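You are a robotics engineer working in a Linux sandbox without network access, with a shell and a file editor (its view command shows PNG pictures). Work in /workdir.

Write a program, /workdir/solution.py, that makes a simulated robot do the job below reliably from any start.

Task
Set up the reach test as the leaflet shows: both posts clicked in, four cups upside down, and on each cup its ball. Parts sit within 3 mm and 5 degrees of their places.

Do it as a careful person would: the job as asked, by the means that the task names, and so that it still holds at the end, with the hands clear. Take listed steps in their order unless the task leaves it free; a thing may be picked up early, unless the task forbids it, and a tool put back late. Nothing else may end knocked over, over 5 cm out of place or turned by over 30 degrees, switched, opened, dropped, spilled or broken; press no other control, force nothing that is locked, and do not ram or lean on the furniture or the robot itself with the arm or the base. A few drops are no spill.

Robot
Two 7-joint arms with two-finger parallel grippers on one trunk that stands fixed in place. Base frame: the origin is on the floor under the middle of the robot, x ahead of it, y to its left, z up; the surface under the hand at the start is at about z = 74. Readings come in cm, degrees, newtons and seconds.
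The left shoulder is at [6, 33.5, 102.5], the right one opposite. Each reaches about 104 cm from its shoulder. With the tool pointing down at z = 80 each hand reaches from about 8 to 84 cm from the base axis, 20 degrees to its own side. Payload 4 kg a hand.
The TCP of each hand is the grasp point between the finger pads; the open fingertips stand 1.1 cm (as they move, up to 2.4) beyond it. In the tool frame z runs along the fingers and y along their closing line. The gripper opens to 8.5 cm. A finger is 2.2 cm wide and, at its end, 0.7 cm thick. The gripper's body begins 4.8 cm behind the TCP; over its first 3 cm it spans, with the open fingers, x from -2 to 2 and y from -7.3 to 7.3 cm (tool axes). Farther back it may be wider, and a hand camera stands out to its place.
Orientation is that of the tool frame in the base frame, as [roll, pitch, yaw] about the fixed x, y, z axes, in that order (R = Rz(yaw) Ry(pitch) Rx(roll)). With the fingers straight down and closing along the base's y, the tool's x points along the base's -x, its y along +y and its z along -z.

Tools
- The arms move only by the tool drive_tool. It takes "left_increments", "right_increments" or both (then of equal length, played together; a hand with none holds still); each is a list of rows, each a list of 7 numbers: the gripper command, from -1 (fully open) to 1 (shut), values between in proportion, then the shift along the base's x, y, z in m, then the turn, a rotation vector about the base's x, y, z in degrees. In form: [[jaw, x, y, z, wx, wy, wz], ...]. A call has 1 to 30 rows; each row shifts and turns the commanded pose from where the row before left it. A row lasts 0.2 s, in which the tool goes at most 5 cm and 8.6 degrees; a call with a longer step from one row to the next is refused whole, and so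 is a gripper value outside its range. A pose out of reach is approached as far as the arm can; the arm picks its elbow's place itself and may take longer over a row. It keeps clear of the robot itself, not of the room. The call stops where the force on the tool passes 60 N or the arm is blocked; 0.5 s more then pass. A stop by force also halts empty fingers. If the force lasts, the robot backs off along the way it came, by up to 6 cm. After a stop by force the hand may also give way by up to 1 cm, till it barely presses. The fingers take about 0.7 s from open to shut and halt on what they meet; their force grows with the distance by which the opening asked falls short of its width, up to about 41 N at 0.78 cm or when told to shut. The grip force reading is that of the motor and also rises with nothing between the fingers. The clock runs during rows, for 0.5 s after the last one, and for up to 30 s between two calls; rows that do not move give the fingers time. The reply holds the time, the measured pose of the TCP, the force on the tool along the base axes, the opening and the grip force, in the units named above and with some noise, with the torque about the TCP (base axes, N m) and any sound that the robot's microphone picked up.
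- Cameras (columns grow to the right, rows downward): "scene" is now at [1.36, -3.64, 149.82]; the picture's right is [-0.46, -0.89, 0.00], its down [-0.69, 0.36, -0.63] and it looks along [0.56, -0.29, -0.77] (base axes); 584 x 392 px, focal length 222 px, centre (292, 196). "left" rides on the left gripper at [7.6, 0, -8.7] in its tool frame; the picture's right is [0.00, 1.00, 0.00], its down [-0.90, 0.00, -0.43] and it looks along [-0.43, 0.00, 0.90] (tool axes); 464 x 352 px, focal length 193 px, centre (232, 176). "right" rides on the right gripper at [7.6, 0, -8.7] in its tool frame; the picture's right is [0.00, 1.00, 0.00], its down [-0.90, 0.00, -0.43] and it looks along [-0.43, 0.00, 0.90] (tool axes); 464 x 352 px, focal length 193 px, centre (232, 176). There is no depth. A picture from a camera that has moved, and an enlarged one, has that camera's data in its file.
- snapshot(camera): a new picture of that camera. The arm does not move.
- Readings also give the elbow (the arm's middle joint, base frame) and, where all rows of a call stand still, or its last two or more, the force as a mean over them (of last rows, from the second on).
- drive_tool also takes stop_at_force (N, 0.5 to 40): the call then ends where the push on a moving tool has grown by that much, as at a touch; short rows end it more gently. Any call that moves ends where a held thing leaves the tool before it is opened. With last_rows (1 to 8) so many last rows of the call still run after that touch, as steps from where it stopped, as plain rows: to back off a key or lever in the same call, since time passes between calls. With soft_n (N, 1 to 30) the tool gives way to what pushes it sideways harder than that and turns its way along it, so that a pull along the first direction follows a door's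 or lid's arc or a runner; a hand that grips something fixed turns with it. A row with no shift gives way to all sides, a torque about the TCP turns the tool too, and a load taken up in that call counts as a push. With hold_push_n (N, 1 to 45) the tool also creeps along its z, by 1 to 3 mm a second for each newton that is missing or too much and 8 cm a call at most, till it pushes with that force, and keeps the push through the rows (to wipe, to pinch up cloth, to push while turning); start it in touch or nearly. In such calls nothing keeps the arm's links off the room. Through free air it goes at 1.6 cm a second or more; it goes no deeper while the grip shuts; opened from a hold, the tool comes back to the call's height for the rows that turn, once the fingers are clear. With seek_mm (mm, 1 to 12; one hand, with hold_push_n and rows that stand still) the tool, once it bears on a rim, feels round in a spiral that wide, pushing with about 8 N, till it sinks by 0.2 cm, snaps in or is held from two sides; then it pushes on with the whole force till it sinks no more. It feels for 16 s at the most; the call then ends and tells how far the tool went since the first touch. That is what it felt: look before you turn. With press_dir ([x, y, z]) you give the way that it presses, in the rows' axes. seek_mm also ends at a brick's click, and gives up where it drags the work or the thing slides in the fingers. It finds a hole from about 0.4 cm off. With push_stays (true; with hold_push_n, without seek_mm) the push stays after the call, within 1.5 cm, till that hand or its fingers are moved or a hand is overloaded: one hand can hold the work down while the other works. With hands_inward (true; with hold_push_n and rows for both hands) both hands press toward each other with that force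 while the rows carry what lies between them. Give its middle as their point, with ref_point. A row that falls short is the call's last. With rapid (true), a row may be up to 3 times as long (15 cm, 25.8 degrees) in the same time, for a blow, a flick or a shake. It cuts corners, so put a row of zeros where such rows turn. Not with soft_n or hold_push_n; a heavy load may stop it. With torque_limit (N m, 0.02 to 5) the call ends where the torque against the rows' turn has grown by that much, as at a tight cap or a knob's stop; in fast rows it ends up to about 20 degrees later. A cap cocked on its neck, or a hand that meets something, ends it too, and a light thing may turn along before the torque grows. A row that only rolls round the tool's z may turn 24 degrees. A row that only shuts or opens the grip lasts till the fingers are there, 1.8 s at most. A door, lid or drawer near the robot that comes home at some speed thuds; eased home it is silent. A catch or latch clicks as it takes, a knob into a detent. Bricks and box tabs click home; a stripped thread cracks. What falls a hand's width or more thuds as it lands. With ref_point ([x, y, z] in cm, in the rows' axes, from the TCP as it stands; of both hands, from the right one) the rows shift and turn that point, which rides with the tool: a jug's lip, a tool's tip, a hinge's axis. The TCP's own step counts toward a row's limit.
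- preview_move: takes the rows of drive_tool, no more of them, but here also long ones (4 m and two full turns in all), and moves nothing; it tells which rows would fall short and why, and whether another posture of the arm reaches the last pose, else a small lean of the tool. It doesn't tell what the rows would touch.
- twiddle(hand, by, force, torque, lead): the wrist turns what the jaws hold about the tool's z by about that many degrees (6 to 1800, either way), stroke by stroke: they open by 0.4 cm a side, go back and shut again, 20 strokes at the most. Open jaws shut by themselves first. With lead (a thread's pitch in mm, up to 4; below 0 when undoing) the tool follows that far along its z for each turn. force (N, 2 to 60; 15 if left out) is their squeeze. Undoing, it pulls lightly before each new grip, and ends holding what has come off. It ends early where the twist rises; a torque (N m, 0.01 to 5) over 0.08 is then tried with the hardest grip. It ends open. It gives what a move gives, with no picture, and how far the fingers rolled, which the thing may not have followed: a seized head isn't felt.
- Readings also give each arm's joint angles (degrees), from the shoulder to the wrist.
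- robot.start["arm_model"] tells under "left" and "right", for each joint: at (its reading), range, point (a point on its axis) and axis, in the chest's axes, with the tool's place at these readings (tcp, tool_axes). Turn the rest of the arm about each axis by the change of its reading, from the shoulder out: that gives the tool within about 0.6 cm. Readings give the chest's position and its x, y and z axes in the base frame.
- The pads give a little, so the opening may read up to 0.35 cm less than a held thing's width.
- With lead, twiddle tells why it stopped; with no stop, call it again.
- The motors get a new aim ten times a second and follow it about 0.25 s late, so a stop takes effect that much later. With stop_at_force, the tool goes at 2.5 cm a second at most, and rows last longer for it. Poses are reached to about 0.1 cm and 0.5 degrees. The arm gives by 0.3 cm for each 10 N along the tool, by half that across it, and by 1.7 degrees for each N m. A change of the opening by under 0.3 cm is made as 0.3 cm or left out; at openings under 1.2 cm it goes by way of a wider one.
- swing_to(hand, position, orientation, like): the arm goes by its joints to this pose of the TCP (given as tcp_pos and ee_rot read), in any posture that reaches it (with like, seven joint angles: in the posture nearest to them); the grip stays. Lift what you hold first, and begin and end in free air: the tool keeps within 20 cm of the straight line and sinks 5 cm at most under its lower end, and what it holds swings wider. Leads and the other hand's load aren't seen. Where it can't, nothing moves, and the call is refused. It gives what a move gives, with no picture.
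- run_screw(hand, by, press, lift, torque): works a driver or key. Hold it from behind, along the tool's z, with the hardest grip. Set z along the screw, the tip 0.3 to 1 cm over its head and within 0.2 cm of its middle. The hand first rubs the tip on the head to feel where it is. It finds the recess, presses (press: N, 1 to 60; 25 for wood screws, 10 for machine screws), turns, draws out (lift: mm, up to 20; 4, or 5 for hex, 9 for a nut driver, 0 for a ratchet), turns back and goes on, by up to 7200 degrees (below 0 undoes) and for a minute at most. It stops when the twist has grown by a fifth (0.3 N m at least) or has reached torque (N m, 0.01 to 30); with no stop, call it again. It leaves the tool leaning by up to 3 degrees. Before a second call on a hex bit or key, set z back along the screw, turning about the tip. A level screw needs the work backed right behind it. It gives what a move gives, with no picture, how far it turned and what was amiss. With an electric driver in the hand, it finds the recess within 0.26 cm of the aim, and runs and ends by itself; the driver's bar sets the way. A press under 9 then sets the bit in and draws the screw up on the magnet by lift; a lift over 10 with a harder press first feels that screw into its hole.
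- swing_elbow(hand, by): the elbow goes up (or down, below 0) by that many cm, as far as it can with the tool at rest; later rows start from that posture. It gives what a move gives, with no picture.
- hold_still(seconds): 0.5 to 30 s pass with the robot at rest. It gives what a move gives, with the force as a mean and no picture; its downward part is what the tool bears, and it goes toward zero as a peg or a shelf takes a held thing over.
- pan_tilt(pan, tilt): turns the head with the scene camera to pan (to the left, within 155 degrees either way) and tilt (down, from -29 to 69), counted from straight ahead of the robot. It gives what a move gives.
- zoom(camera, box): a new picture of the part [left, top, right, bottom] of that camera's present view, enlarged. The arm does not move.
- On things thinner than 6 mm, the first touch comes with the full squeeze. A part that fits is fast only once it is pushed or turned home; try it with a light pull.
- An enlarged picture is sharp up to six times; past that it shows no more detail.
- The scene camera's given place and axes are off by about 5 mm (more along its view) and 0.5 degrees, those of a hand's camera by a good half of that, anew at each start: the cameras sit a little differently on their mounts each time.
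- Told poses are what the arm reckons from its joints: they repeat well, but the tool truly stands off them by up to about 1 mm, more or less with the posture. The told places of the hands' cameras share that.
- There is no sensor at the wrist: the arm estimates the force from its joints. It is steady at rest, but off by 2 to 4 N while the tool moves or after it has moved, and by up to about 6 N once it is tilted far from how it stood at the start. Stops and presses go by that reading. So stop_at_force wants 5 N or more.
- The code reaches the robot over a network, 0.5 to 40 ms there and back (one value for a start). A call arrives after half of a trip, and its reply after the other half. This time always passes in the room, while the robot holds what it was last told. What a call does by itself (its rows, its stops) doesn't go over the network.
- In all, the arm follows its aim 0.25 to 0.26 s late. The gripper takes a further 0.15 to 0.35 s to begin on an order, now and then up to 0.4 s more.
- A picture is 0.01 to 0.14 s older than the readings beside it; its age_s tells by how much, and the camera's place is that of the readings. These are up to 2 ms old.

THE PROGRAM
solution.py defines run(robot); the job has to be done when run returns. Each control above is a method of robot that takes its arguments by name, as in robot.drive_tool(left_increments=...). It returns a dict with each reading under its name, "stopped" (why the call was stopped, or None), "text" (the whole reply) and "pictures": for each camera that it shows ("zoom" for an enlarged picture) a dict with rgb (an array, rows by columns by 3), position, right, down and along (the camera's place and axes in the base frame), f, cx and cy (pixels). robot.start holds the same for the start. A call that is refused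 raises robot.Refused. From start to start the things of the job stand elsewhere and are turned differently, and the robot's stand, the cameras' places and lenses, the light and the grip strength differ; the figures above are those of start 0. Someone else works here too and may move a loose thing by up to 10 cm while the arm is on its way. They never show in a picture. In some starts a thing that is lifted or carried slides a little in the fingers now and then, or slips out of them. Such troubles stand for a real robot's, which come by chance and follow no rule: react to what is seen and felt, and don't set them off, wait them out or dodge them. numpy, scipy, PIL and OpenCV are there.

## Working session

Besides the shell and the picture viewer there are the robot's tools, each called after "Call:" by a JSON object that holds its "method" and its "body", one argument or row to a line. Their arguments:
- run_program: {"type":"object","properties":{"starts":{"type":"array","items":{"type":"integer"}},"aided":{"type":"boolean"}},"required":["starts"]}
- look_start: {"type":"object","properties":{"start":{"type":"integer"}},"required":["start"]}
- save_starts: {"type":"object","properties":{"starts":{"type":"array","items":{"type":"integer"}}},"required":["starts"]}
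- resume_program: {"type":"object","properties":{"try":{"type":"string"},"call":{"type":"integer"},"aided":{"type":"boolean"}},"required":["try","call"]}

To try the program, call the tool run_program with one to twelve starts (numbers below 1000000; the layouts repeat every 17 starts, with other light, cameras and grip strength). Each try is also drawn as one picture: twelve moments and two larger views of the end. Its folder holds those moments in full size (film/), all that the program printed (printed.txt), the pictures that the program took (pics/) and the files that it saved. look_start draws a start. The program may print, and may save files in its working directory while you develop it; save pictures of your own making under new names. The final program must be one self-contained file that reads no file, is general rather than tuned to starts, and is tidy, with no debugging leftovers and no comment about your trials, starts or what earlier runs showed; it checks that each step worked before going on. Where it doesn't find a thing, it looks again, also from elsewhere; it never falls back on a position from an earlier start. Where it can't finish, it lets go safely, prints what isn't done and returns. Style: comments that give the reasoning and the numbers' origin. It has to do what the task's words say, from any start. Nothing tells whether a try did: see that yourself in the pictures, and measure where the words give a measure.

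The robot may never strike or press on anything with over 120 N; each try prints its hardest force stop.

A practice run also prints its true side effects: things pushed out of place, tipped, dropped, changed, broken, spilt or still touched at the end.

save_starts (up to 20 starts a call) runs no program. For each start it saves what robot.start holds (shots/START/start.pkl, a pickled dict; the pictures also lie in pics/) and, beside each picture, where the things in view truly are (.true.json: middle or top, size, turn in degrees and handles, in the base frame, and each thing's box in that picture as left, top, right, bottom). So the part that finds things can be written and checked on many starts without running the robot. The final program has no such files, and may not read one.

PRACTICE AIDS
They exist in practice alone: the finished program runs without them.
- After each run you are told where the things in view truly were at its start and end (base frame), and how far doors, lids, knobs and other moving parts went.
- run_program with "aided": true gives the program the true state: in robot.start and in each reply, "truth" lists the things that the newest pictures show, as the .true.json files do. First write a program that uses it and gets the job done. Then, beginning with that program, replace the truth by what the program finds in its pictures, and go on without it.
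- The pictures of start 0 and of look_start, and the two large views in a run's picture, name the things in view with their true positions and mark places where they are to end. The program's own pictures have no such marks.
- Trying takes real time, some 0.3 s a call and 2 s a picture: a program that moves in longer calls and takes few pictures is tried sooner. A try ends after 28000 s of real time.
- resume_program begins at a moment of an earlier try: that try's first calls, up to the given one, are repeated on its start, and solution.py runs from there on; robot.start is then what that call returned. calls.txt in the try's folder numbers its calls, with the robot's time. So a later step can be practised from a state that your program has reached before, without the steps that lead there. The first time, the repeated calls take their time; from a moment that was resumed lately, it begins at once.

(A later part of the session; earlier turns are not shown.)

Call:
{"method": "run_program", "body": {
  "starts": [352,353,354,355,356,357,358,359,360,361,362,363]
}}

```text
start 352: the program ran to its end; ended at 538 s after 344 calls; force stops 0; side effects: none; picture: runs/065_start352/film.png
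truly, at the start (base frame, cm): target cup middle [49.1, -8.5, 76.2], turned 124.0 degrees; target ball middle [52.4, -25.7, 76.0], turned 23.0 degrees; target cup middle [66.4, 7.9, 76.2], turned 89.0 degrees; target ball middle [45.6, -33.4, 76.0], turned 144.0 degrees; target cup middle [70.5, 0.9, 76.2], turned 81.0 degrees; target ball middle [79.2, -4.9, 76.0], turned -76.0 degrees; target cup middle [49.3, 8.7, 76.2], turned 70.0 degrees; target ball middle [46.8, -17.7, 76.0], turned -63.0 degrees; short post middle [76.5, -25.9, 76.6], turned -71.0 degrees; tall post middle [81.0, 3.2, 75.9], turned -175.0 degrees; gripper finger middle [59.1, 24.0, 75.8], turned -90.0 degrees; gripper finger middle [63.9, 24.0, 75.8], turned -90.0 degrees; finger stand middle [61.5, 24.5, 74.7], turned -90.0 degrees; joint pin middle [58.9, 33.5, 74.8], turned -90.0 degrees; ball holder middle [69.0, -35.5, 74.5], turned -90.0 degrees; joint pin middle [58.9, 38.5, 74.8], turned -90.0 degrees
truly, at the end (base frame, cm): target cup middle [62.9, -8.3, 77.4], turned 153.0 degrees; target ball middle [62.8, -8.2, 81.6], turned 39.0 degrees; target cup middle [69.4, -13.4, 81.8], turned 50.0 degrees; target ball middle [69.4, -13.4, 86.0], turned -115.0 degrees; target cup middle [62.9, -18.7, 77.4], turned 58.0 degrees; target ball middle [62.9, -18.7, 81.6], turned -80.0 degrees; target cup middle [69.5, -23.8, 85.2], turned 12.0 degrees; target ball middle [69.4, -23.8, 89.4], turned -132.0 degrees; short post middle [69.4, -13.4, 77.8], turned -89.0 degrees; tall post middle [69.4, -23.8, 79.5], turned -180.0 degrees; gripper finger middle [59.1, 24.0, 75.8], turned -90.0 degrees; joint pin middle [58.9, 33.5, 74.8], turned -90.0 degrees; joint pin middle [58.9, 38.5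, 74.8], turned -90.0 degrees; small servo middle [58.0, 43.5, 75.2], turned -90.0 degrees; gripper finger middle [63.9, 24.0, 75.8], turned -90.0 degrees; finger stand middle [61.5, 24.5, 74.7], turned -90.0 degrees
The reach test is set up.

start 353: the program ran to its end; ended at 547 s after 340 calls; force stops 0; side effects: none; picture: runs/065_start353/film.png
truly, at the start (base frame, cm): target cup middle [48.0, -5.1, 76.2], turned 60.0 degrees; target ball middle [58.0, -29.9, 76.0], turned 163.0 degrees; target cup middle [75.5, 8.7, 76.2], turned 111.0 degrees; target ball middle [47.1, -23.1, 76.0], turned -60.0 degrees; target cup middle [62.9, 3.7, 76.2], turned 95.0 degrees; target ball middle [77.8, -22.5, 76.0], turned -154.0 degrees; target cup middle [63.2, 11.9, 76.2], turned 103.0 degrees; target ball middle [49.0, -13.0, 76.0], turned -138.0 degrees; short post middle [74.0, -3.8, 76.6], turned -121.0 degrees; tall post middle [71.2, -22.1, 75.9], turned -76.0 degrees; gripper finger middle [54.1, 24.0, 75.8], turned -90.0 degrees; gripper finger middle [58.9, 24.0, 75.8], turned -90.0 degrees; finger stand middle [56.5, 24.5, 74.7], turned -90.0 degrees; joint pin middle [53.9, 33.5, 74.8], turned -90.0 degrees; ball holder middle [64.0, -35.5, 74.5], turned -90.0 degrees; joint pin middle [53.9, 38.5, 74.8], turned -90.0 degrees
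truly, at the end (base frame, cm): target cup middle [57.8, -8.2, 77.4], turned 80.0 degrees; target ball middle [57.7, -8.2, 81.6], turned -126.0 degrees; target cup middle [64.4, -13.4, 81.8], turned 75.0 degrees; target ball middle [64.4, -13.3, 86.0], turned -79.0 degrees; target cup middle [57.9, -18.6, 77.4], turned 75.0 degrees; target ball middle [57.8, -18.6, 81.6], turned -139.0 degrees; target cup middle [64.3, -23.8, 85.2], turned 85.0 degrees; target ball middle [64.4, -23.7, 89.4], turned -137.0 degrees; short post middle [64.4, -13.4, 77.8], turned 179.0 degrees; tall post middle [64.4, -23.8, 79.5], turned 90.0 degrees; gripper finger middle [54.1, 24.0, 75.8], turned -90.0 degrees; joint pin middle [53.9, 33.5, 74.8], turned -90.0 degrees; joint pin middle [53.9, 38.5, 74.8], turned -90.0 degrees; gripper finger middle [58.9, 24.0, 75.8], turned -90.0 degrees; small servo middle [53.0, 43.5, 75.2], turned -90.0 degrees; upper arm link middle [75.0, 47.9, 81.2], turned -90.0 degrees
The reach test is set up.

start 354: the program ran to its end; ended at 544 s after 338 calls; force stops 0; side effects: none; picture: runs/065_start354/film.png
truly, at the start (base frame, cm): target cup middle [47.3, 6.3, 76.2], turned 110.0 degrees; target ball middle [60.1, -39.5, 76.0], turned 120.0 degrees; target cup middle [60.7, 15.2, 76.2], turned 92.0 degrees; target ball middle [35.3, -25.7, 76.0], turned 111.0 degrees; target cup middle [63.4, 4.8, 76.2], turned 84.0 degrees; target ball middle [72.1, -43.3, 76.0], turned -92.0 degrees; target cup middle [38.1, 9.9, 76.2], turned 66.0 degrees; target ball middle [70.6, -14.8, 76.0], turned 47.0 degrees; short post middle [70.9, -5.2, 76.6], turned -175.0 degrees; tall post middle [44.5, -2.3, 75.9],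 turned 166.0 degrees; gripper finger middle [49.1, 28.9, 75.8], turned -90.0 degrees; gripper finger middle [53.9, 28.9, 75.8], turned -90.0 degrees; finger stand middle [51.5, 29.5, 74.7], turned -90.0 degrees; ball holder middle [59.0, -30.5, 74.5], turned -90.0 degrees; gripper palm middle [68.5, 27.6, 76.3], turned -90.0 degrees; joint pin middle [49.0, 38.5, 74.8], turned -90.0 degrees
truly, at the end (base frame, cm): target cup middle [52.8, -3.3, 77.4], turned 108.0 degrees; target ball middle [52.9, -3.1, 81.6], turned 136.0 degrees; target cup middle [59.4, -8.5, 81.8], turned 100.0 degrees; target ball middle [59.5, -8.4, 86.0], turned 144.0 degrees; target cup middle [52.8, -13.7, 77.4], turned 73.0 degrees; target ball middle [52.8, -13.5, 81.6], turned -122.0 degrees; target cup middle [59.3, -18.7, 85.2], turned 17.0 degrees; target ball middle [59.4, -18.7, 89.4], turned 63.0 degrees; short post middle [59.4, -8.4, 77.8], turned -179.0 degrees; tall post middle [59.4, -18.8, 79.5], turned 90.0 degrees; gripper finger middle [53.9, 28.9, 75.8], turned -90.0 degrees; gripper finger middle [49.1, 28.9, 75.8], turned -90.0 degrees; joint pin middle [49.0, 38.5, 74.8], turned -90.0 degrees; finger stand middle [51.5, 29.5, 74.7], turned -90.0 degrees; ball holder middle [59.0, -30.5, 74.5], turned -90.0 degrees; joint pin middle [49.0, 43.5, 74.8], turned -90.0 degrees
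The reach test is set up.

start 355: the program ran to its end; ended at 444 s after 309 calls; force stops 0; side effects: none; picture: runs/065_start355/film.png
truly, at the start (base frame, cm): target cup middle [57.6, -0.5, 76.2], turned 90.0 degrees; target ball middle [72.5, -26.8, 76.0], turned -150.0 degrees; target cup middle [66.9, 13.5, 76.2], turned 52.0 degrees; target ball middle [47.3, -24.8, 76.0], turned -111.0 degrees; target cup middle [71.0, 1.3, 76.2], turned 109.0 degrees; target ball middle [47.7, -45.7, 76.0], turned 46.0 degrees; target cup middle [53.1, 12.3, 76.2], turned 105.0 degrees; target ball middle [64.0, -46.3, 76.0], turned -32.0 degrees; short post middle [71.0, -17.7, 76.6], turned -8.0 degrees; tall post middle [49.3, -7.3, 75.9], turned 90.0 degrees; gripper finger middle [54.1, 24.0, 75.8], turned -90.0 degrees; gripper finger middle [58.9, 24.0, 75.8], turned -90.0 degrees; finger stand middle [56.5, 24.5, 74.7], turned -90.0 degrees; joint pin middle [53.9, 33.5, 74.8], turned -90.0 degrees; joint pin middle [53.9, 38.5, 74.8], turned -90.0 degrees; gripper palm middle [73.5, 22.7, 76.3], turned -90.0 degrees
truly, at the end (base frame, cm): target cup middle [57.8, -8.2, 77.4], turned 86.0 degrees; target ball middle [57.9, -8.2, 81.6], turned -162.0 degrees; target cup middle [64.4, -13.5, 81.8], turned 46.0 degrees; target ball middle [64.4, -13.4, 86.0], turned -99.0 degrees; target cup middle [57.8, -18.7, 77.4], turned 104.0 degrees; target ball middle [57.8, -18.6, 81.6], turned 47.0 degrees; target cup middle [64.4, -23.8, 85.2], turned 83.0 degrees; target ball middle [64.4, -23.7, 89.4], turned -6.0 degrees; short post middle [64.4, -13.4, 77.8], turned -1.0 degrees; tall post middle [64.4, -23.8, 79.5], turned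 90.0 degrees; gripper finger middle [54.1, 24.0, 75.8], turned -90.0 degrees; joint pin middle [53.9, 33.5, 74.8], turned -90.0 degrees; joint pin middle [53.9, 38.5, 74.8], turned -90.0 degrees; gripper finger middle [58.9, 24.0, 75.8], turned -90.0 degrees; small servo middle [53.0, 43.5, 75.2], turned -90.0 degrees; finger stand middle [56.5, 24.5, 74.7], turned -90.0 degrees
Purple cup: the right arm's swing was stopped: stopped (right hand): the held thing left the tool; the commanded pose is now the measured one.
The reach test is set up.

start 356: the program ran to its end; ended at 493 s after 330 calls; force stops 0; side effects: none; picture: runs/065_start356/film.png
truly, at the start (base frame, cm): target cup middle [50.5, 7.2, 76.2], turned 85.0 degrees; target ball middle [38.5, -25.2, 76.0], turned -95.0 degrees; target cup middle [73.0, 14.1, 76.2], turned 84.0 degrees; target ball middle [57.1, -23.8, 76.0], turned -74.0 degrees; target cup middle [62.5, 9.2, 76.2], turned 120.0 degrees; target ball middle [68.1, -12.2, 76.0], turned -45.0 degrees; target cup middle [41.8, 8.3, 76.2], turned 62.0 degrees; target ball middle [42.5, -39.9, 76.0], turned 94.0 degrees; short post middle [70.9, -2.7, 76.6], turned -132.0 degrees; tall post middle [45.5, -3.1, 75.9], turned -114.0 degrees; gripper finger middle [49.1, 29.0, 75.8], turned -90.0 degrees; gripper finger middle [53.9, 29.0, 75.8], turned -90.0 degrees; finger stand middle [51.5, 29.5, 74.7], turned -90.0 degrees; joint pin middle [48.9, 38.5, 74.8], turned -90.0 degrees; ball holder middle [59.0, -30.5, 74.5], turned -90.0 degrees; gripper palm middle [68.5, 27.7, 76.3], turned -90.0 degrees
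truly, at the end (base frame, cm): target cup middle [52.9, -3.1, 77.4], turned 92.0 degrees; target ball middle [52.8, -3.2, 81.6], turned -139.0 degrees; target cup middle [59.4, -8.4, 81.8], turned 50.0 degrees; target ball middle [59.5, -8.3, 86.0], turned -52.0 degrees; target cup middle [52.9, -13.6, 77.4], turned 97.0 degrees; target ball middle [52.8, -13.6, 81.6], turned -62.0 degrees; target cup middle [59.3, -18.8, 85.2], turned -7.0 degrees; target ball middle [59.5, -18.7, 89.4], turned 90.0 degrees; short post middle [59.4, -8.4, 77.8], turned 179.0 degrees; tall post middle [59.4, -18.8, 79.5], turned -180.0 degrees; gripper finger middle [53.9, 29.0, 75.8], turned -90.0 degrees; gripper finger middle [49.1, 29.0, 75.8], turned -90.0 degrees; joint pin middle [48.9, 38.5, 74.8], turned -90.0 degrees; finger stand middle [51.5, 29.5, 74.7], turned -90.0 degrees; ball holder middle [59.0, -30.5, 74.5], turned -90.0 degrees; joint pin middle [48.9, 43.5, 74.8], turned -90.0 degrees
The reach test is set up.

start 357: the program ran to its end; ended at 583 s after 362 calls; force stops 0; side effects: none; picture: runs/065_start357/film.png
truly, at the start (base frame, cm): target cup middle [47.7, 6.0, 76.2], turned 93.0 degrees; target ball middle [38.7, -18.4, 76.0], turned -66.0 degrees; target cup middle [68.5, 3.7, 76.2], turned 121.0 degrees; target ball middle [69.6, -24.4, 76.0], turned 69.0 degrees; target cup middle [60.4, 5.0, 76.2], turned 103.0 degrees; target ball middle [54.4, -23.8, 76.0], turned -176.0 degrees; target cup middle [36.0, 1.9, 76.2], turned 92.0 degrees; target ball middle [64.5, -40.6, 76.0], turned 0.0 degrees; short post middle [37.4, -7.3, 76.6], turned 106.0 degrees; tall post middle [67.0, -14.5, 75.9], turned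 140.0 degrees; gripper finger middle [49.1, 29.0, 75.8], turned -90.0 degrees; gripper finger middle [53.9, 29.0, 75.8], turned -90.0 degrees; ball holder middle [59.0, -30.5, 74.5], turned -90.0 degrees; finger stand middle [51.5, 29.5, 74.7], turned -90.0 degrees; joint pin middle [48.9, 38.5, 74.8], turned -90.0 degrees; gripper palm middle [68.5, 27.7, 76.3], turned -90.0 degrees
truly, at the end (base frame, cm): target cup middle [52.8, -3.3, 77.4], turned 100.0 degrees; target ball middle [52.9, -3.2, 81.6], turned -50.0 degrees; target cup middle [59.4, -8.4, 81.8], turned 114.0 degrees; target ball middle [59.4, -8.4, 86.0], turned 134.0 degrees; target cup middle [52.9, -13.6, 77.4], turned 96.0 degrees; target ball middle [52.9, -13.6, 81.6], turned -85.0 degrees; target cup middle [59.4, -18.8, 85.2], turned 39.0 degrees; target ball middle [59.4, -18.8, 89.4], turned 21.0 degrees; short post middle [59.4, -8.4, 77.8], turned 90.0 degrees; tall post middle [59.4, -18.8, 79.5], turned 90.0 degrees; gripper finger middle [53.9, 29.0, 75.8], turned -90.0 degrees; gripper finger middle [49.1, 29.0, 75.8], turned -90.0 degrees; joint pin middle [48.9, 38.5, 74.8], turned -90.0 degrees; finger stand middle [51.5, 29.5, 74.7], turned -90.0 degrees; ball holder middle [59.0, -30.5, 74.5], turned -90.0 degrees; joint pin middle [48.9, 43.5, 74.8], turned -90.0 degrees
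Pink ball: its seat isn't as it should be.
The reach test is set up.

start 358: the program ran to its end; ended at 584 s after 362 calls; force stops 0; side effects: none; picture: runs/065_start358/film.png
truly, at the start (base frame, cm): target cup middle [53.4, -0.3, 76.2], turned 87.0 degrees; target ball middle [46.9, -28.7, 76.0], turned -156.0 degrees; target cup middle [74.3, 4.6, 76.2], turned 65.0 degrees; target ball middle [46.4, -9.9, 76.0], turned -173.0 degrees; target cup middle [61.1, 4.5, 76.2], turned 90.0 degrees; target ball middle [70.8, -44.2, 76.0], turned 80.0 degrees; target cup middle [63.3, 14.6, 76.2], turned 112.0 degrees; target ball middle [36.6, -31.2, 76.0], turned 83.0 degrees; short post middle [73.9, -4.0, 76.6], turned -145.0 degrees; tall post middle [69.7, -27.5, 75.9], turned -145.0 degrees; ball holder middle [64.0, -35.5, 74.5], turned -90.0 degrees; gripper finger middle [54.1, 24.0, 75.8], turned -90.0 degrees; gripper finger middle [58.9, 24.0, 75.8], turned -90.0 degrees; finger stand middle [56.5, 24.5, 74.7], turned -90.0 degrees; joint pin middle [53.9, 33.5, 74.8], turned -90.0 degrees; joint pin middle [53.9, 38.5, 74.8], turned -90.0 degrees
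truly, at the end (base frame, cm): target cup middle [57.7, -8.1, 77.4], turned 95.0 degrees; target ball middle [57.9, -8.2, 81.6], turned -140.0 degrees; target cup middle [64.4, -13.2, 81.8], turned 58.0 degrees; target ball middle [64.3, -13.3, 86.0], turned -170.0 degrees; target cup middle [57.9, -18.6, 77.4], turned 107.0 degrees; target ball middle [57.9, -18.7, 81.6], turned 70.0 degrees; target cup middle [64.4, -23.7, 85.2], turned 139.0 degrees; target ball middle [64.4, -23.7, 89.4], turned 97.0 degrees; short post middle [64.4, -13.4, 77.8], turned -90.0 degrees; tall post middle [64.4, -23.8, 79.5], turned 92.0 degrees; gripper finger middle [54.1, 24.0, 75.8], turned -90.0 degrees; joint pin middle [53.9, 33.5, 74.8], turned -90.0 degrees; joint pin middle [53.9, 38.5, 74.8], turned -90.0 degrees; gripper finger middle [58.9, 24.0, 75.8], turned -90.0 degrees; small servo middle [53.0, 43.5, 75.2], turned -90.0 degrees; finger stand middle [56.5, 24.5, 74.7], turned -90.0 degrees
Purple cup: the right arm's swing was stopped: stopped (right hand): the held thing left the tool; the commanded pose is now the measured one.
The reach test is set up.

start 359: the program ran to its end; ended at 500 s after 329 calls; force stops 0; side effects: none; picture: runs/065_start359/film.png
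truly, at the start (base frame, cm): target cup middle [36.9, -0.8, 76.2], turned 86.0 degrees; target ball middle [70.0, -32.4, 76.0], turned 178.0 degrees; target cup middle [64.3, 15.1, 76.2], turned 108.0 degrees; target ball middle [50.1, -41.0, 76.0], turned 65.0 degrees; target cup middle [59.5, 4.8, 76.2], turned 94.0 degrees; target ball middle [61.5, -45.3, 76.0], turned -167.0 degrees; target cup middle [52.3, 10.9, 76.2], turned 88.0 degrees; target ball middle [43.1, -37.2, 76.0], turned -76.0 degrees; short post middle [69.3, -0.7, 76.6], turned -74.0 degrees; tall post middle [40.4, -11.7, 75.9], turned -29.0 degrees; ball holder middle [50.6, -26.2, 74.5], turned -93.0 degrees; gripper finger middle [49.1, 29.0, 75.8], turned -90.0 degrees; gripper finger middle [53.9, 29.0, 75.8], turned -90.0 degrees; finger stand middle [51.5, 29.5, 74.7], turned -90.0 degrees; joint pin middle [48.9, 38.5, 74.8], turned -90.0 degrees; gripper palm middle [68.5, 27.7, 76.3], turned -90.0 degrees
truly, at the end (base frame, cm): target cup middle [52.7, -3.2, 77.4], turned 112.0 degrees; target ball middle [52.8, -3.1, 81.6], turned -180.0 degrees; target cup middle [59.4, -8.3, 81.8], turned 88.0 degrees; target ball middle [59.4, -8.3, 86.0], turned 108.0 degrees; target cup middle [52.9, -13.6, 77.4], turned 71.0 degrees; target ball middle [52.9, -13.5, 81.6], turned -128.0 degrees; target cup middle [59.4, -18.7, 85.2], turned 52.0 degrees; target ball middle [59.4, -18.7, 89.4], turned -35.0 degrees; short post middle [59.4, -8.4, 77.8], turned -89.0 degrees; tall post middle [59.4, -18.8, 79.5], turned 90.0 degrees; gripper finger middle [53.9, 29.0, 75.8], turned -90.0 degrees; gripper finger middle [49.1, 29.0, 75.8], turned -90.0 degrees; joint pin middle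 [48.9, 38.5, 74.8], turned -90.0 degrees; finger stand middle [51.5, 29.5, 74.7], turned -90.0 degrees; ball holder middle [50.6, -26.2, 74.5], turned -93.0 degrees; joint pin middle [48.9, 43.5, 74.8], turned -90.0 degrees
Yellow cup: the left hand ended 0.1 cm short (stopped in row 3 (left hand): the held thing left the tool; the commanded pose is now the measured one).
The reach test is set up.

start 360: the program ran to its end; ended at 451 s after 303 calls; force stops 0; side effects: none; picture: runs/065_start360/film.png
truly, at the start (base frame, cm): target cup middle [52.9, -0.4, 76.2], turned 106.0 degrees; target ball middle [81.7, -14.1, 76.0], turned -72.0 degrees; target cup middle [74.4, 9.4, 76.2], turned 116.0 degrees; target ball middle [42.5, -43.7, 76.0], turned 179.0 degrees; target cup middle [67.0, 4.8, 76.2], turned 92.0 degrees; target ball middle [70.9, -3.3, 76.0], turned 157.0 degrees; target cup middle [51.6, 8.4, 76.2], turned 106.0 degrees; target ball middle [71.5, -45.6, 76.0], turned 179.0 degrees; short post middle [51.8, -12.7, 76.6], turned 20.0 degrees; tall post middle [75.8, -22.3, 75.9], turned -159.0 degrees; gripper finger middle [54.1, 24.0, 75.8], turned -90.0 degrees; gripper finger middle [58.9, 24.0, 75.8], turned -90.0 degrees; finger stand middle [56.5, 24.5, 74.7], turned -90.0 degrees; joint pin middle [53.9, 33.5, 74.8], turned -90.0 degrees; joint pin middle [53.9, 38.5, 74.8], turned -90.0 degrees; gripper palm middle [73.5, 22.7, 76.3], turned -90.0 degrees
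truly, at the end (base frame, cm): target cup middle [57.7, -8.2, 77.4], turned 101.0 degrees; target ball middle [57.7, -8.2, 81.6], turned -75.0 degrees; target cup middle [64.5, -13.4, 81.8], turned 76.0 degrees; target ball middle [64.4, -13.4, 86.0], turned -127.0 degrees; target cup middle [57.9, -18.6, 77.4], turned 73.0 degrees; target ball middle [57.9, -18.6, 81.6], turned 144.0 degrees; target cup middle [64.4, -23.7, 85.2], turned 92.0 degrees; target ball middle [64.4, -23.8, 89.4], turned -166.0 degrees; short post middle [64.4, -13.4, 77.8], turned 0.0 degrees; tall post middle [64.4, -23.8, 79.5], turned 180.0 degrees; gripper finger middle [54.1, 24.0, 75.8], turned -90.0 degrees; joint pin middle [53.9, 33.5, 74.8], turned -90.0 degrees; joint pin middle [53.9, 38.5, 74.8], turned -90.0 degrees; gripper finger middle [58.9, 24.0, 75.8], turned -90.0 degrees; small servo middle [53.0, 43.5, 75.2], turned -90.0 degrees; finger stand middle [56.5, 24.5, 74.7], turned -90.0 degrees
The reach test is set up.

start 361: the program ran to its end; ended at 438 s after 306 calls; force stops 0; side effects: none; picture: runs/065_start361/film.png
truly, at the start (base frame, cm): target cup middle [38.7, -1.3, 76.2], turned 63.0 degrees; target ball middle [65.2, -2.4, 76.0], turned 110.0 degrees; target cup middle [68.5, 10.0, 76.2], turned 86.0 degrees; target ball middle [72.9, -39.0, 76.0], turned 103.0 degrees; target cup middle [59.5, 11.2, 76.2], turned 98.0 degrees; target ball middle [37.0, -33.6, 76.0], turned 53.0 degrees; target cup middle [50.1, 9.9, 76.2], turned 92.0 degrees; target ball middle [45.6, -24.0, 76.0], turned -161.0 degrees; short post middle [47.7, -1.5, 76.6], turned 169.0 degrees; tall post middle [65.8, -14.3, 75.9], turned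 95.0 degrees; gripper finger middle [49.1, 28.9, 75.8], turned -90.0 degrees; gripper finger middle [53.9, 28.9, 75.8], turned -90.0 degrees; finger stand middle [51.5, 29.5, 74.7], turned -90.0 degrees; joint pin middle [49.0, 38.5, 74.8], turned -90.0 degrees; joint pin middle [49.0, 43.5, 74.8], turned -90.0 degrees; gripper palm middle [68.5, 27.6, 76.3], turned -90.0 degrees
truly, at the end (base frame, cm): target cup middle [52.8, -3.1, 77.4], turned 88.0 degrees; target ball middle [52.7, -3.2, 81.6], turned 122.0 degrees; target cup middle [59.4, -8.4, 81.8], turned 67.0 degrees; target ball middle [59.4, -8.4, 86.0], turned 125.0 degrees; target cup middle [52.8, -13.6, 77.4], turned 73.0 degrees; target ball middle [52.8, -13.6, 81.6], turned 78.0 degrees; target cup middle [59.3, -18.8, 85.2], turned 32.0 degrees; target ball middle [59.3, -18.9, 89.4], turned 156.0 degrees; short post middle [59.4, -8.4, 77.8], turned 180.0 degrees; tall post middle [59.4, -18.8, 79.5], turned 90.0 degrees; gripper finger middle [53.9, 28.9, 75.8], turned -90.0 degrees; gripper finger middle [49.1, 28.9, 75.8], turned -90.0 degrees; joint pin middle [49.0, 38.5, 74.8], turned -90.0 degrees; finger stand middle [51.5, 29.5, 74.7], turned -90.0 degrees; ball holder middle [59.0, -30.5, 74.5], turned -90.0 degrees; joint pin middle [49.0, 43.5, 74.8], turned -90.0 degrees
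The reach test is set up.

start 362: the program ran to its end; ended at 517 s after 330 calls; force stops 0; side effects: none; picture: runs/065_start362/film.png
truly, at the start (base frame, cm): target cup middle [52.0, 6.1, 76.2], turned 83.0 degrees; target ball middle [70.4, -16.1, 76.0], turned 55.0 degrees; target cup middle [63.7, 15.7, 76.2], turned 58.0 degrees; target ball middle [45.2, -15.4, 76.0], turned -105.0 degrees; target cup middle [63.3, 7.8, 76.2], turned 92.0 degrees; target ball middle [71.7, -38.8, 76.0], turned 48.0 degrees; target cup middle [42.3, 6.4, 76.2], turned 78.0 degrees; target ball middle [68.9, -22.8, 76.0], turned 10.0 degrees; short post middle [67.5, -2.1, 76.6], turned -107.0 degrees; tall post middle [44.2, -6.7, 75.9], turned -160.0 degrees; ball holder middle [59.0, -30.5, 74.5], turned -90.0 degrees; gripper finger middle [49.1, 29.0, 75.8], turned -90.0 degrees; gripper finger middle [53.9, 29.0, 75.8], turned -90.0 degrees; finger stand middle [51.5, 29.5, 74.7], turned -90.0 degrees; joint pin middle [48.9, 38.5, 74.8], turned -90.0 degrees; joint pin middle [48.9, 43.5, 74.8], turned -90.0 degrees
truly, at the end (base frame, cm): target cup middle [52.7, -3.2, 77.4], turned 89.0 degrees; target ball middle [52.8, -3.1, 81.6], turned 128.0 degrees; target cup middle [59.4, -8.4, 81.8], turned 51.0 degrees; target ball middle [59.3, -8.4, 86.0], turned -117.0 degrees; target cup middle [52.9, -13.6, 77.4], turned 65.0 degrees; target ball middle [52.8, -13.6, 81.6], turned 99.0 degrees; target cup middle [59.4, -18.7, 85.2], turned 25.0 degrees; target ball middle [59.3, -18.9, 89.4], turned 13.0 degrees; short post middle [59.4, -8.4, 77.8], turned -90.0 degrees; tall post middle [59.4, -18.8, 79.5], turned 90.0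 degrees; gripper finger middle [53.9, 29.0, 75.8], turned -90.0 degrees; gripper finger middle [49.1, 29.0, 75.8], turned -90.0 degrees; joint pin middle [48.9, 38.5, 74.8], turned -90.0 degrees; finger stand middle [51.5, 29.5, 74.7], turned -90.0 degrees; ball holder middle [59.0, -30.5, 74.5], turned -90.0 degrees; joint pin middle [48.9, 43.5, 74.8], turned -90.0 degrees
The reach test is set up.

start 363: the program ran to its end; ended at 499 s after 312 calls; force stops 0; side effects: none; picture: runs/065_start363/film.png
truly, at the start (base frame, cm): target cup middle [48.9, 6.3, 76.2], turned 89.0 degrees; target ball middle [46.0, -42.0, 76.0], turned -109.0 degrees; target cup middle [57.4, 13.0, 76.2], turned 103.0 degrees; target ball middle [66.0, -25.2, 76.0], turned 42.0 degrees; target cup middle [69.6, -4.1, 76.2], turned 88.0 degrees; target ball middle [59.7, -39.4, 76.0], turned 72.0 degrees; target cup middle [45.2, 16.6, 76.2], turned 74.0 degrees; target ball middle [43.0, -12.9, 76.0], turned 18.0 degrees; short post middle [70.5, -17.0, 76.6], turned 56.0 degrees; tall post middle [70.0, 8.1, 75.9], turned 135.0 degrees; gripper finger middle [49.1, 28.9, 75.8], turned -90.0 degrees; gripper finger middle [53.9, 28.9, 75.8], turned -90.0 degrees; finger stand middle [51.5, 29.5, 74.7], turned -90.0 degrees; gripper palm middle [68.5, 27.6, 76.3], turned -90.0 degrees; joint pin middle [49.0, 38.5, 74.8], turned -90.0 degrees; ball holder middle [59.0, -30.5, 74.5], turned -90.0 degrees
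truly, at the end (base frame, cm): target cup middle [52.8, -3.1, 77.4], turned 93.0 degrees; target ball middle [52.8, -3.2, 81.6], turned -95.0 degrees; target cup middle [59.4, -8.3, 81.8], turned 110.0 degrees; target ball middle [59.3, -8.5, 86.0], turned 58.0 degrees; target cup middle [52.9, -13.7, 77.4], turned 77.0 degrees; target ball middle [52.9, -13.6, 81.6], turned 82.0 degrees; target cup middle [59.3, -18.7, 85.2], turned 74.0 degrees; target ball middle [59.3, -18.7, 89.4], turned 15.0 degrees; short post middle [59.4, -8.4, 77.8], turned 90.0 degrees; tall post middle [59.4, -18.8, 79.5], turned 90.0 degrees; gripper finger middle [53.9, 28.9, 75.8], turned -90.0 degrees; gripper finger middle [49.1, 28.9, 75.8], turned -90.0 degrees; joint pin middle [49.0, 38.5, 74.8], turned -90.0 degrees; finger stand middle [51.5, 29.5, 74.7], turned -90.0 degrees; ball holder middle [59.0, -30.5, 74.5], turned -90.0 degrees; joint pin middle [49.0, 43.5, 74.8], turned -90.0 degrees
The reach test is set up.
```

View /workdir/runs/065_start358/film.png

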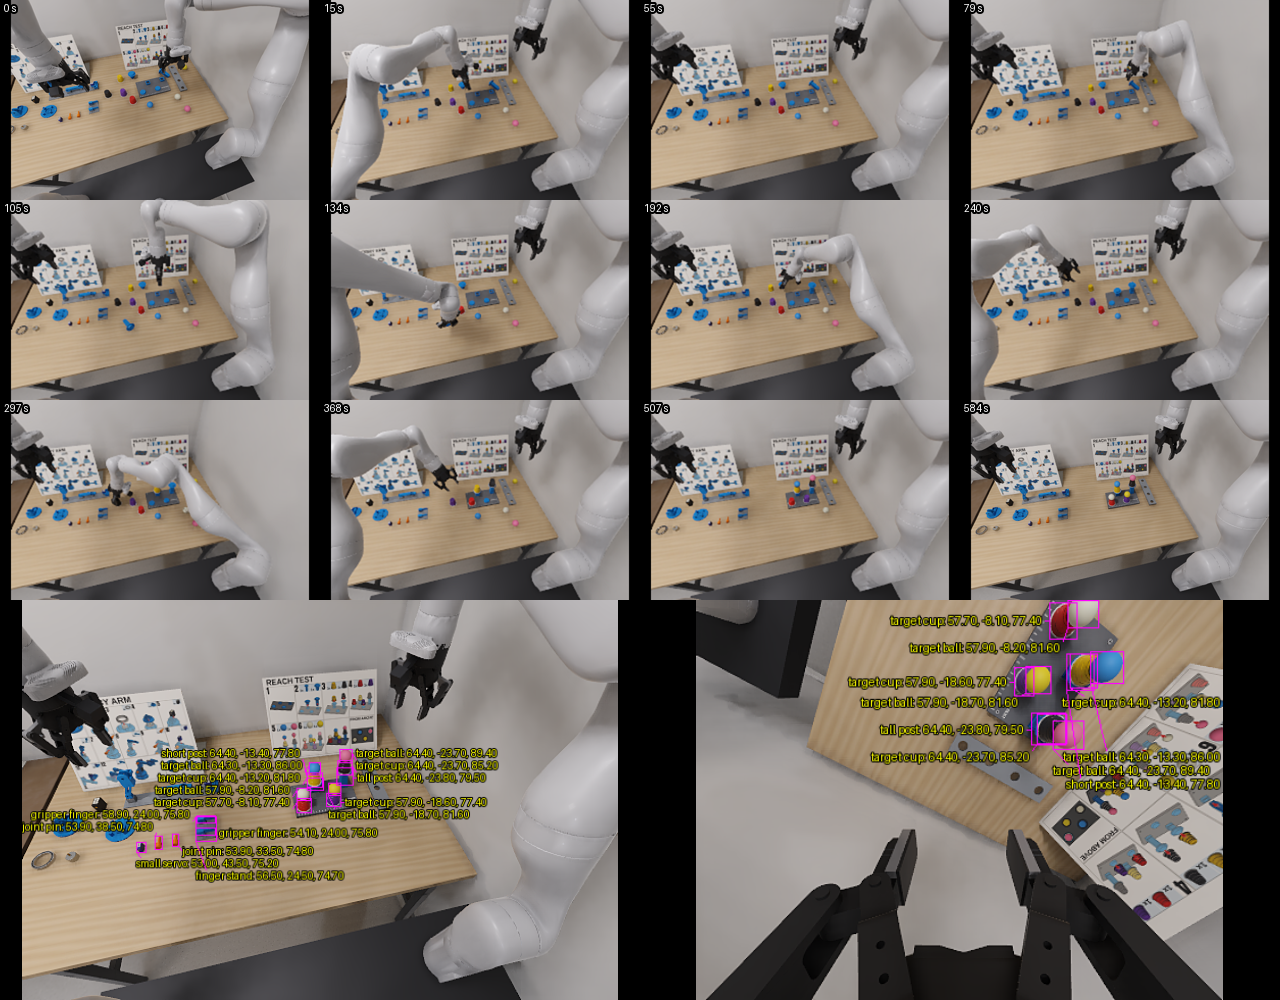

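```bash
cd /workdir && for s in 352 353 354 355 356 357 358 359 360 361 362 363; do echo "== $s"; cat runs/065_start$s/printed.txt; grep -i -c "thud" runs/065_start$s/calls.txt; done; ls runs/065_start358; head -5 runs/065_start358/calls.txt | cut -c1-300
```

```text
== 352
The reach test is set up.
0
== 353
The reach test is set up.
0
== 354
The reach test is set up.
0
== 355
Purple cup: the right arm's swing was stopped: stopped (right hand): the held thing left the tool; the commanded pose is now the measured one.
The reach test is set up.
0
== 356
The reach test is set up.
0
== 357
Pink ball: its seat isn't as it should be.
The reach test is set up.
0
== 358
Purple cup: the right arm's swing was stopped: stopped (right hand): the held thing left the tool; the commanded pose is now the measured one.
The reach test is set up.
0
== 359
Yellow cup: the left hand ended 0.1 cm short (stopped in row 3 (left hand): the held thing left the tool; the commanded pose is now the measured one).
The reach test is set up.
0
== 360
The reach test is set up.
0
== 361
The reach test is set up.
0
== 362
The reach test is set up.
0
== 363
The reach test is set up.
0
calls.txt
film
film.png
pics
printed.txt
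solution.py
1 1.1 s pan_tilt
2 1.2 s snapshot
3 4.1 s swing_to
4 7.5 s swing_to
5 7.5 s snapshot
```

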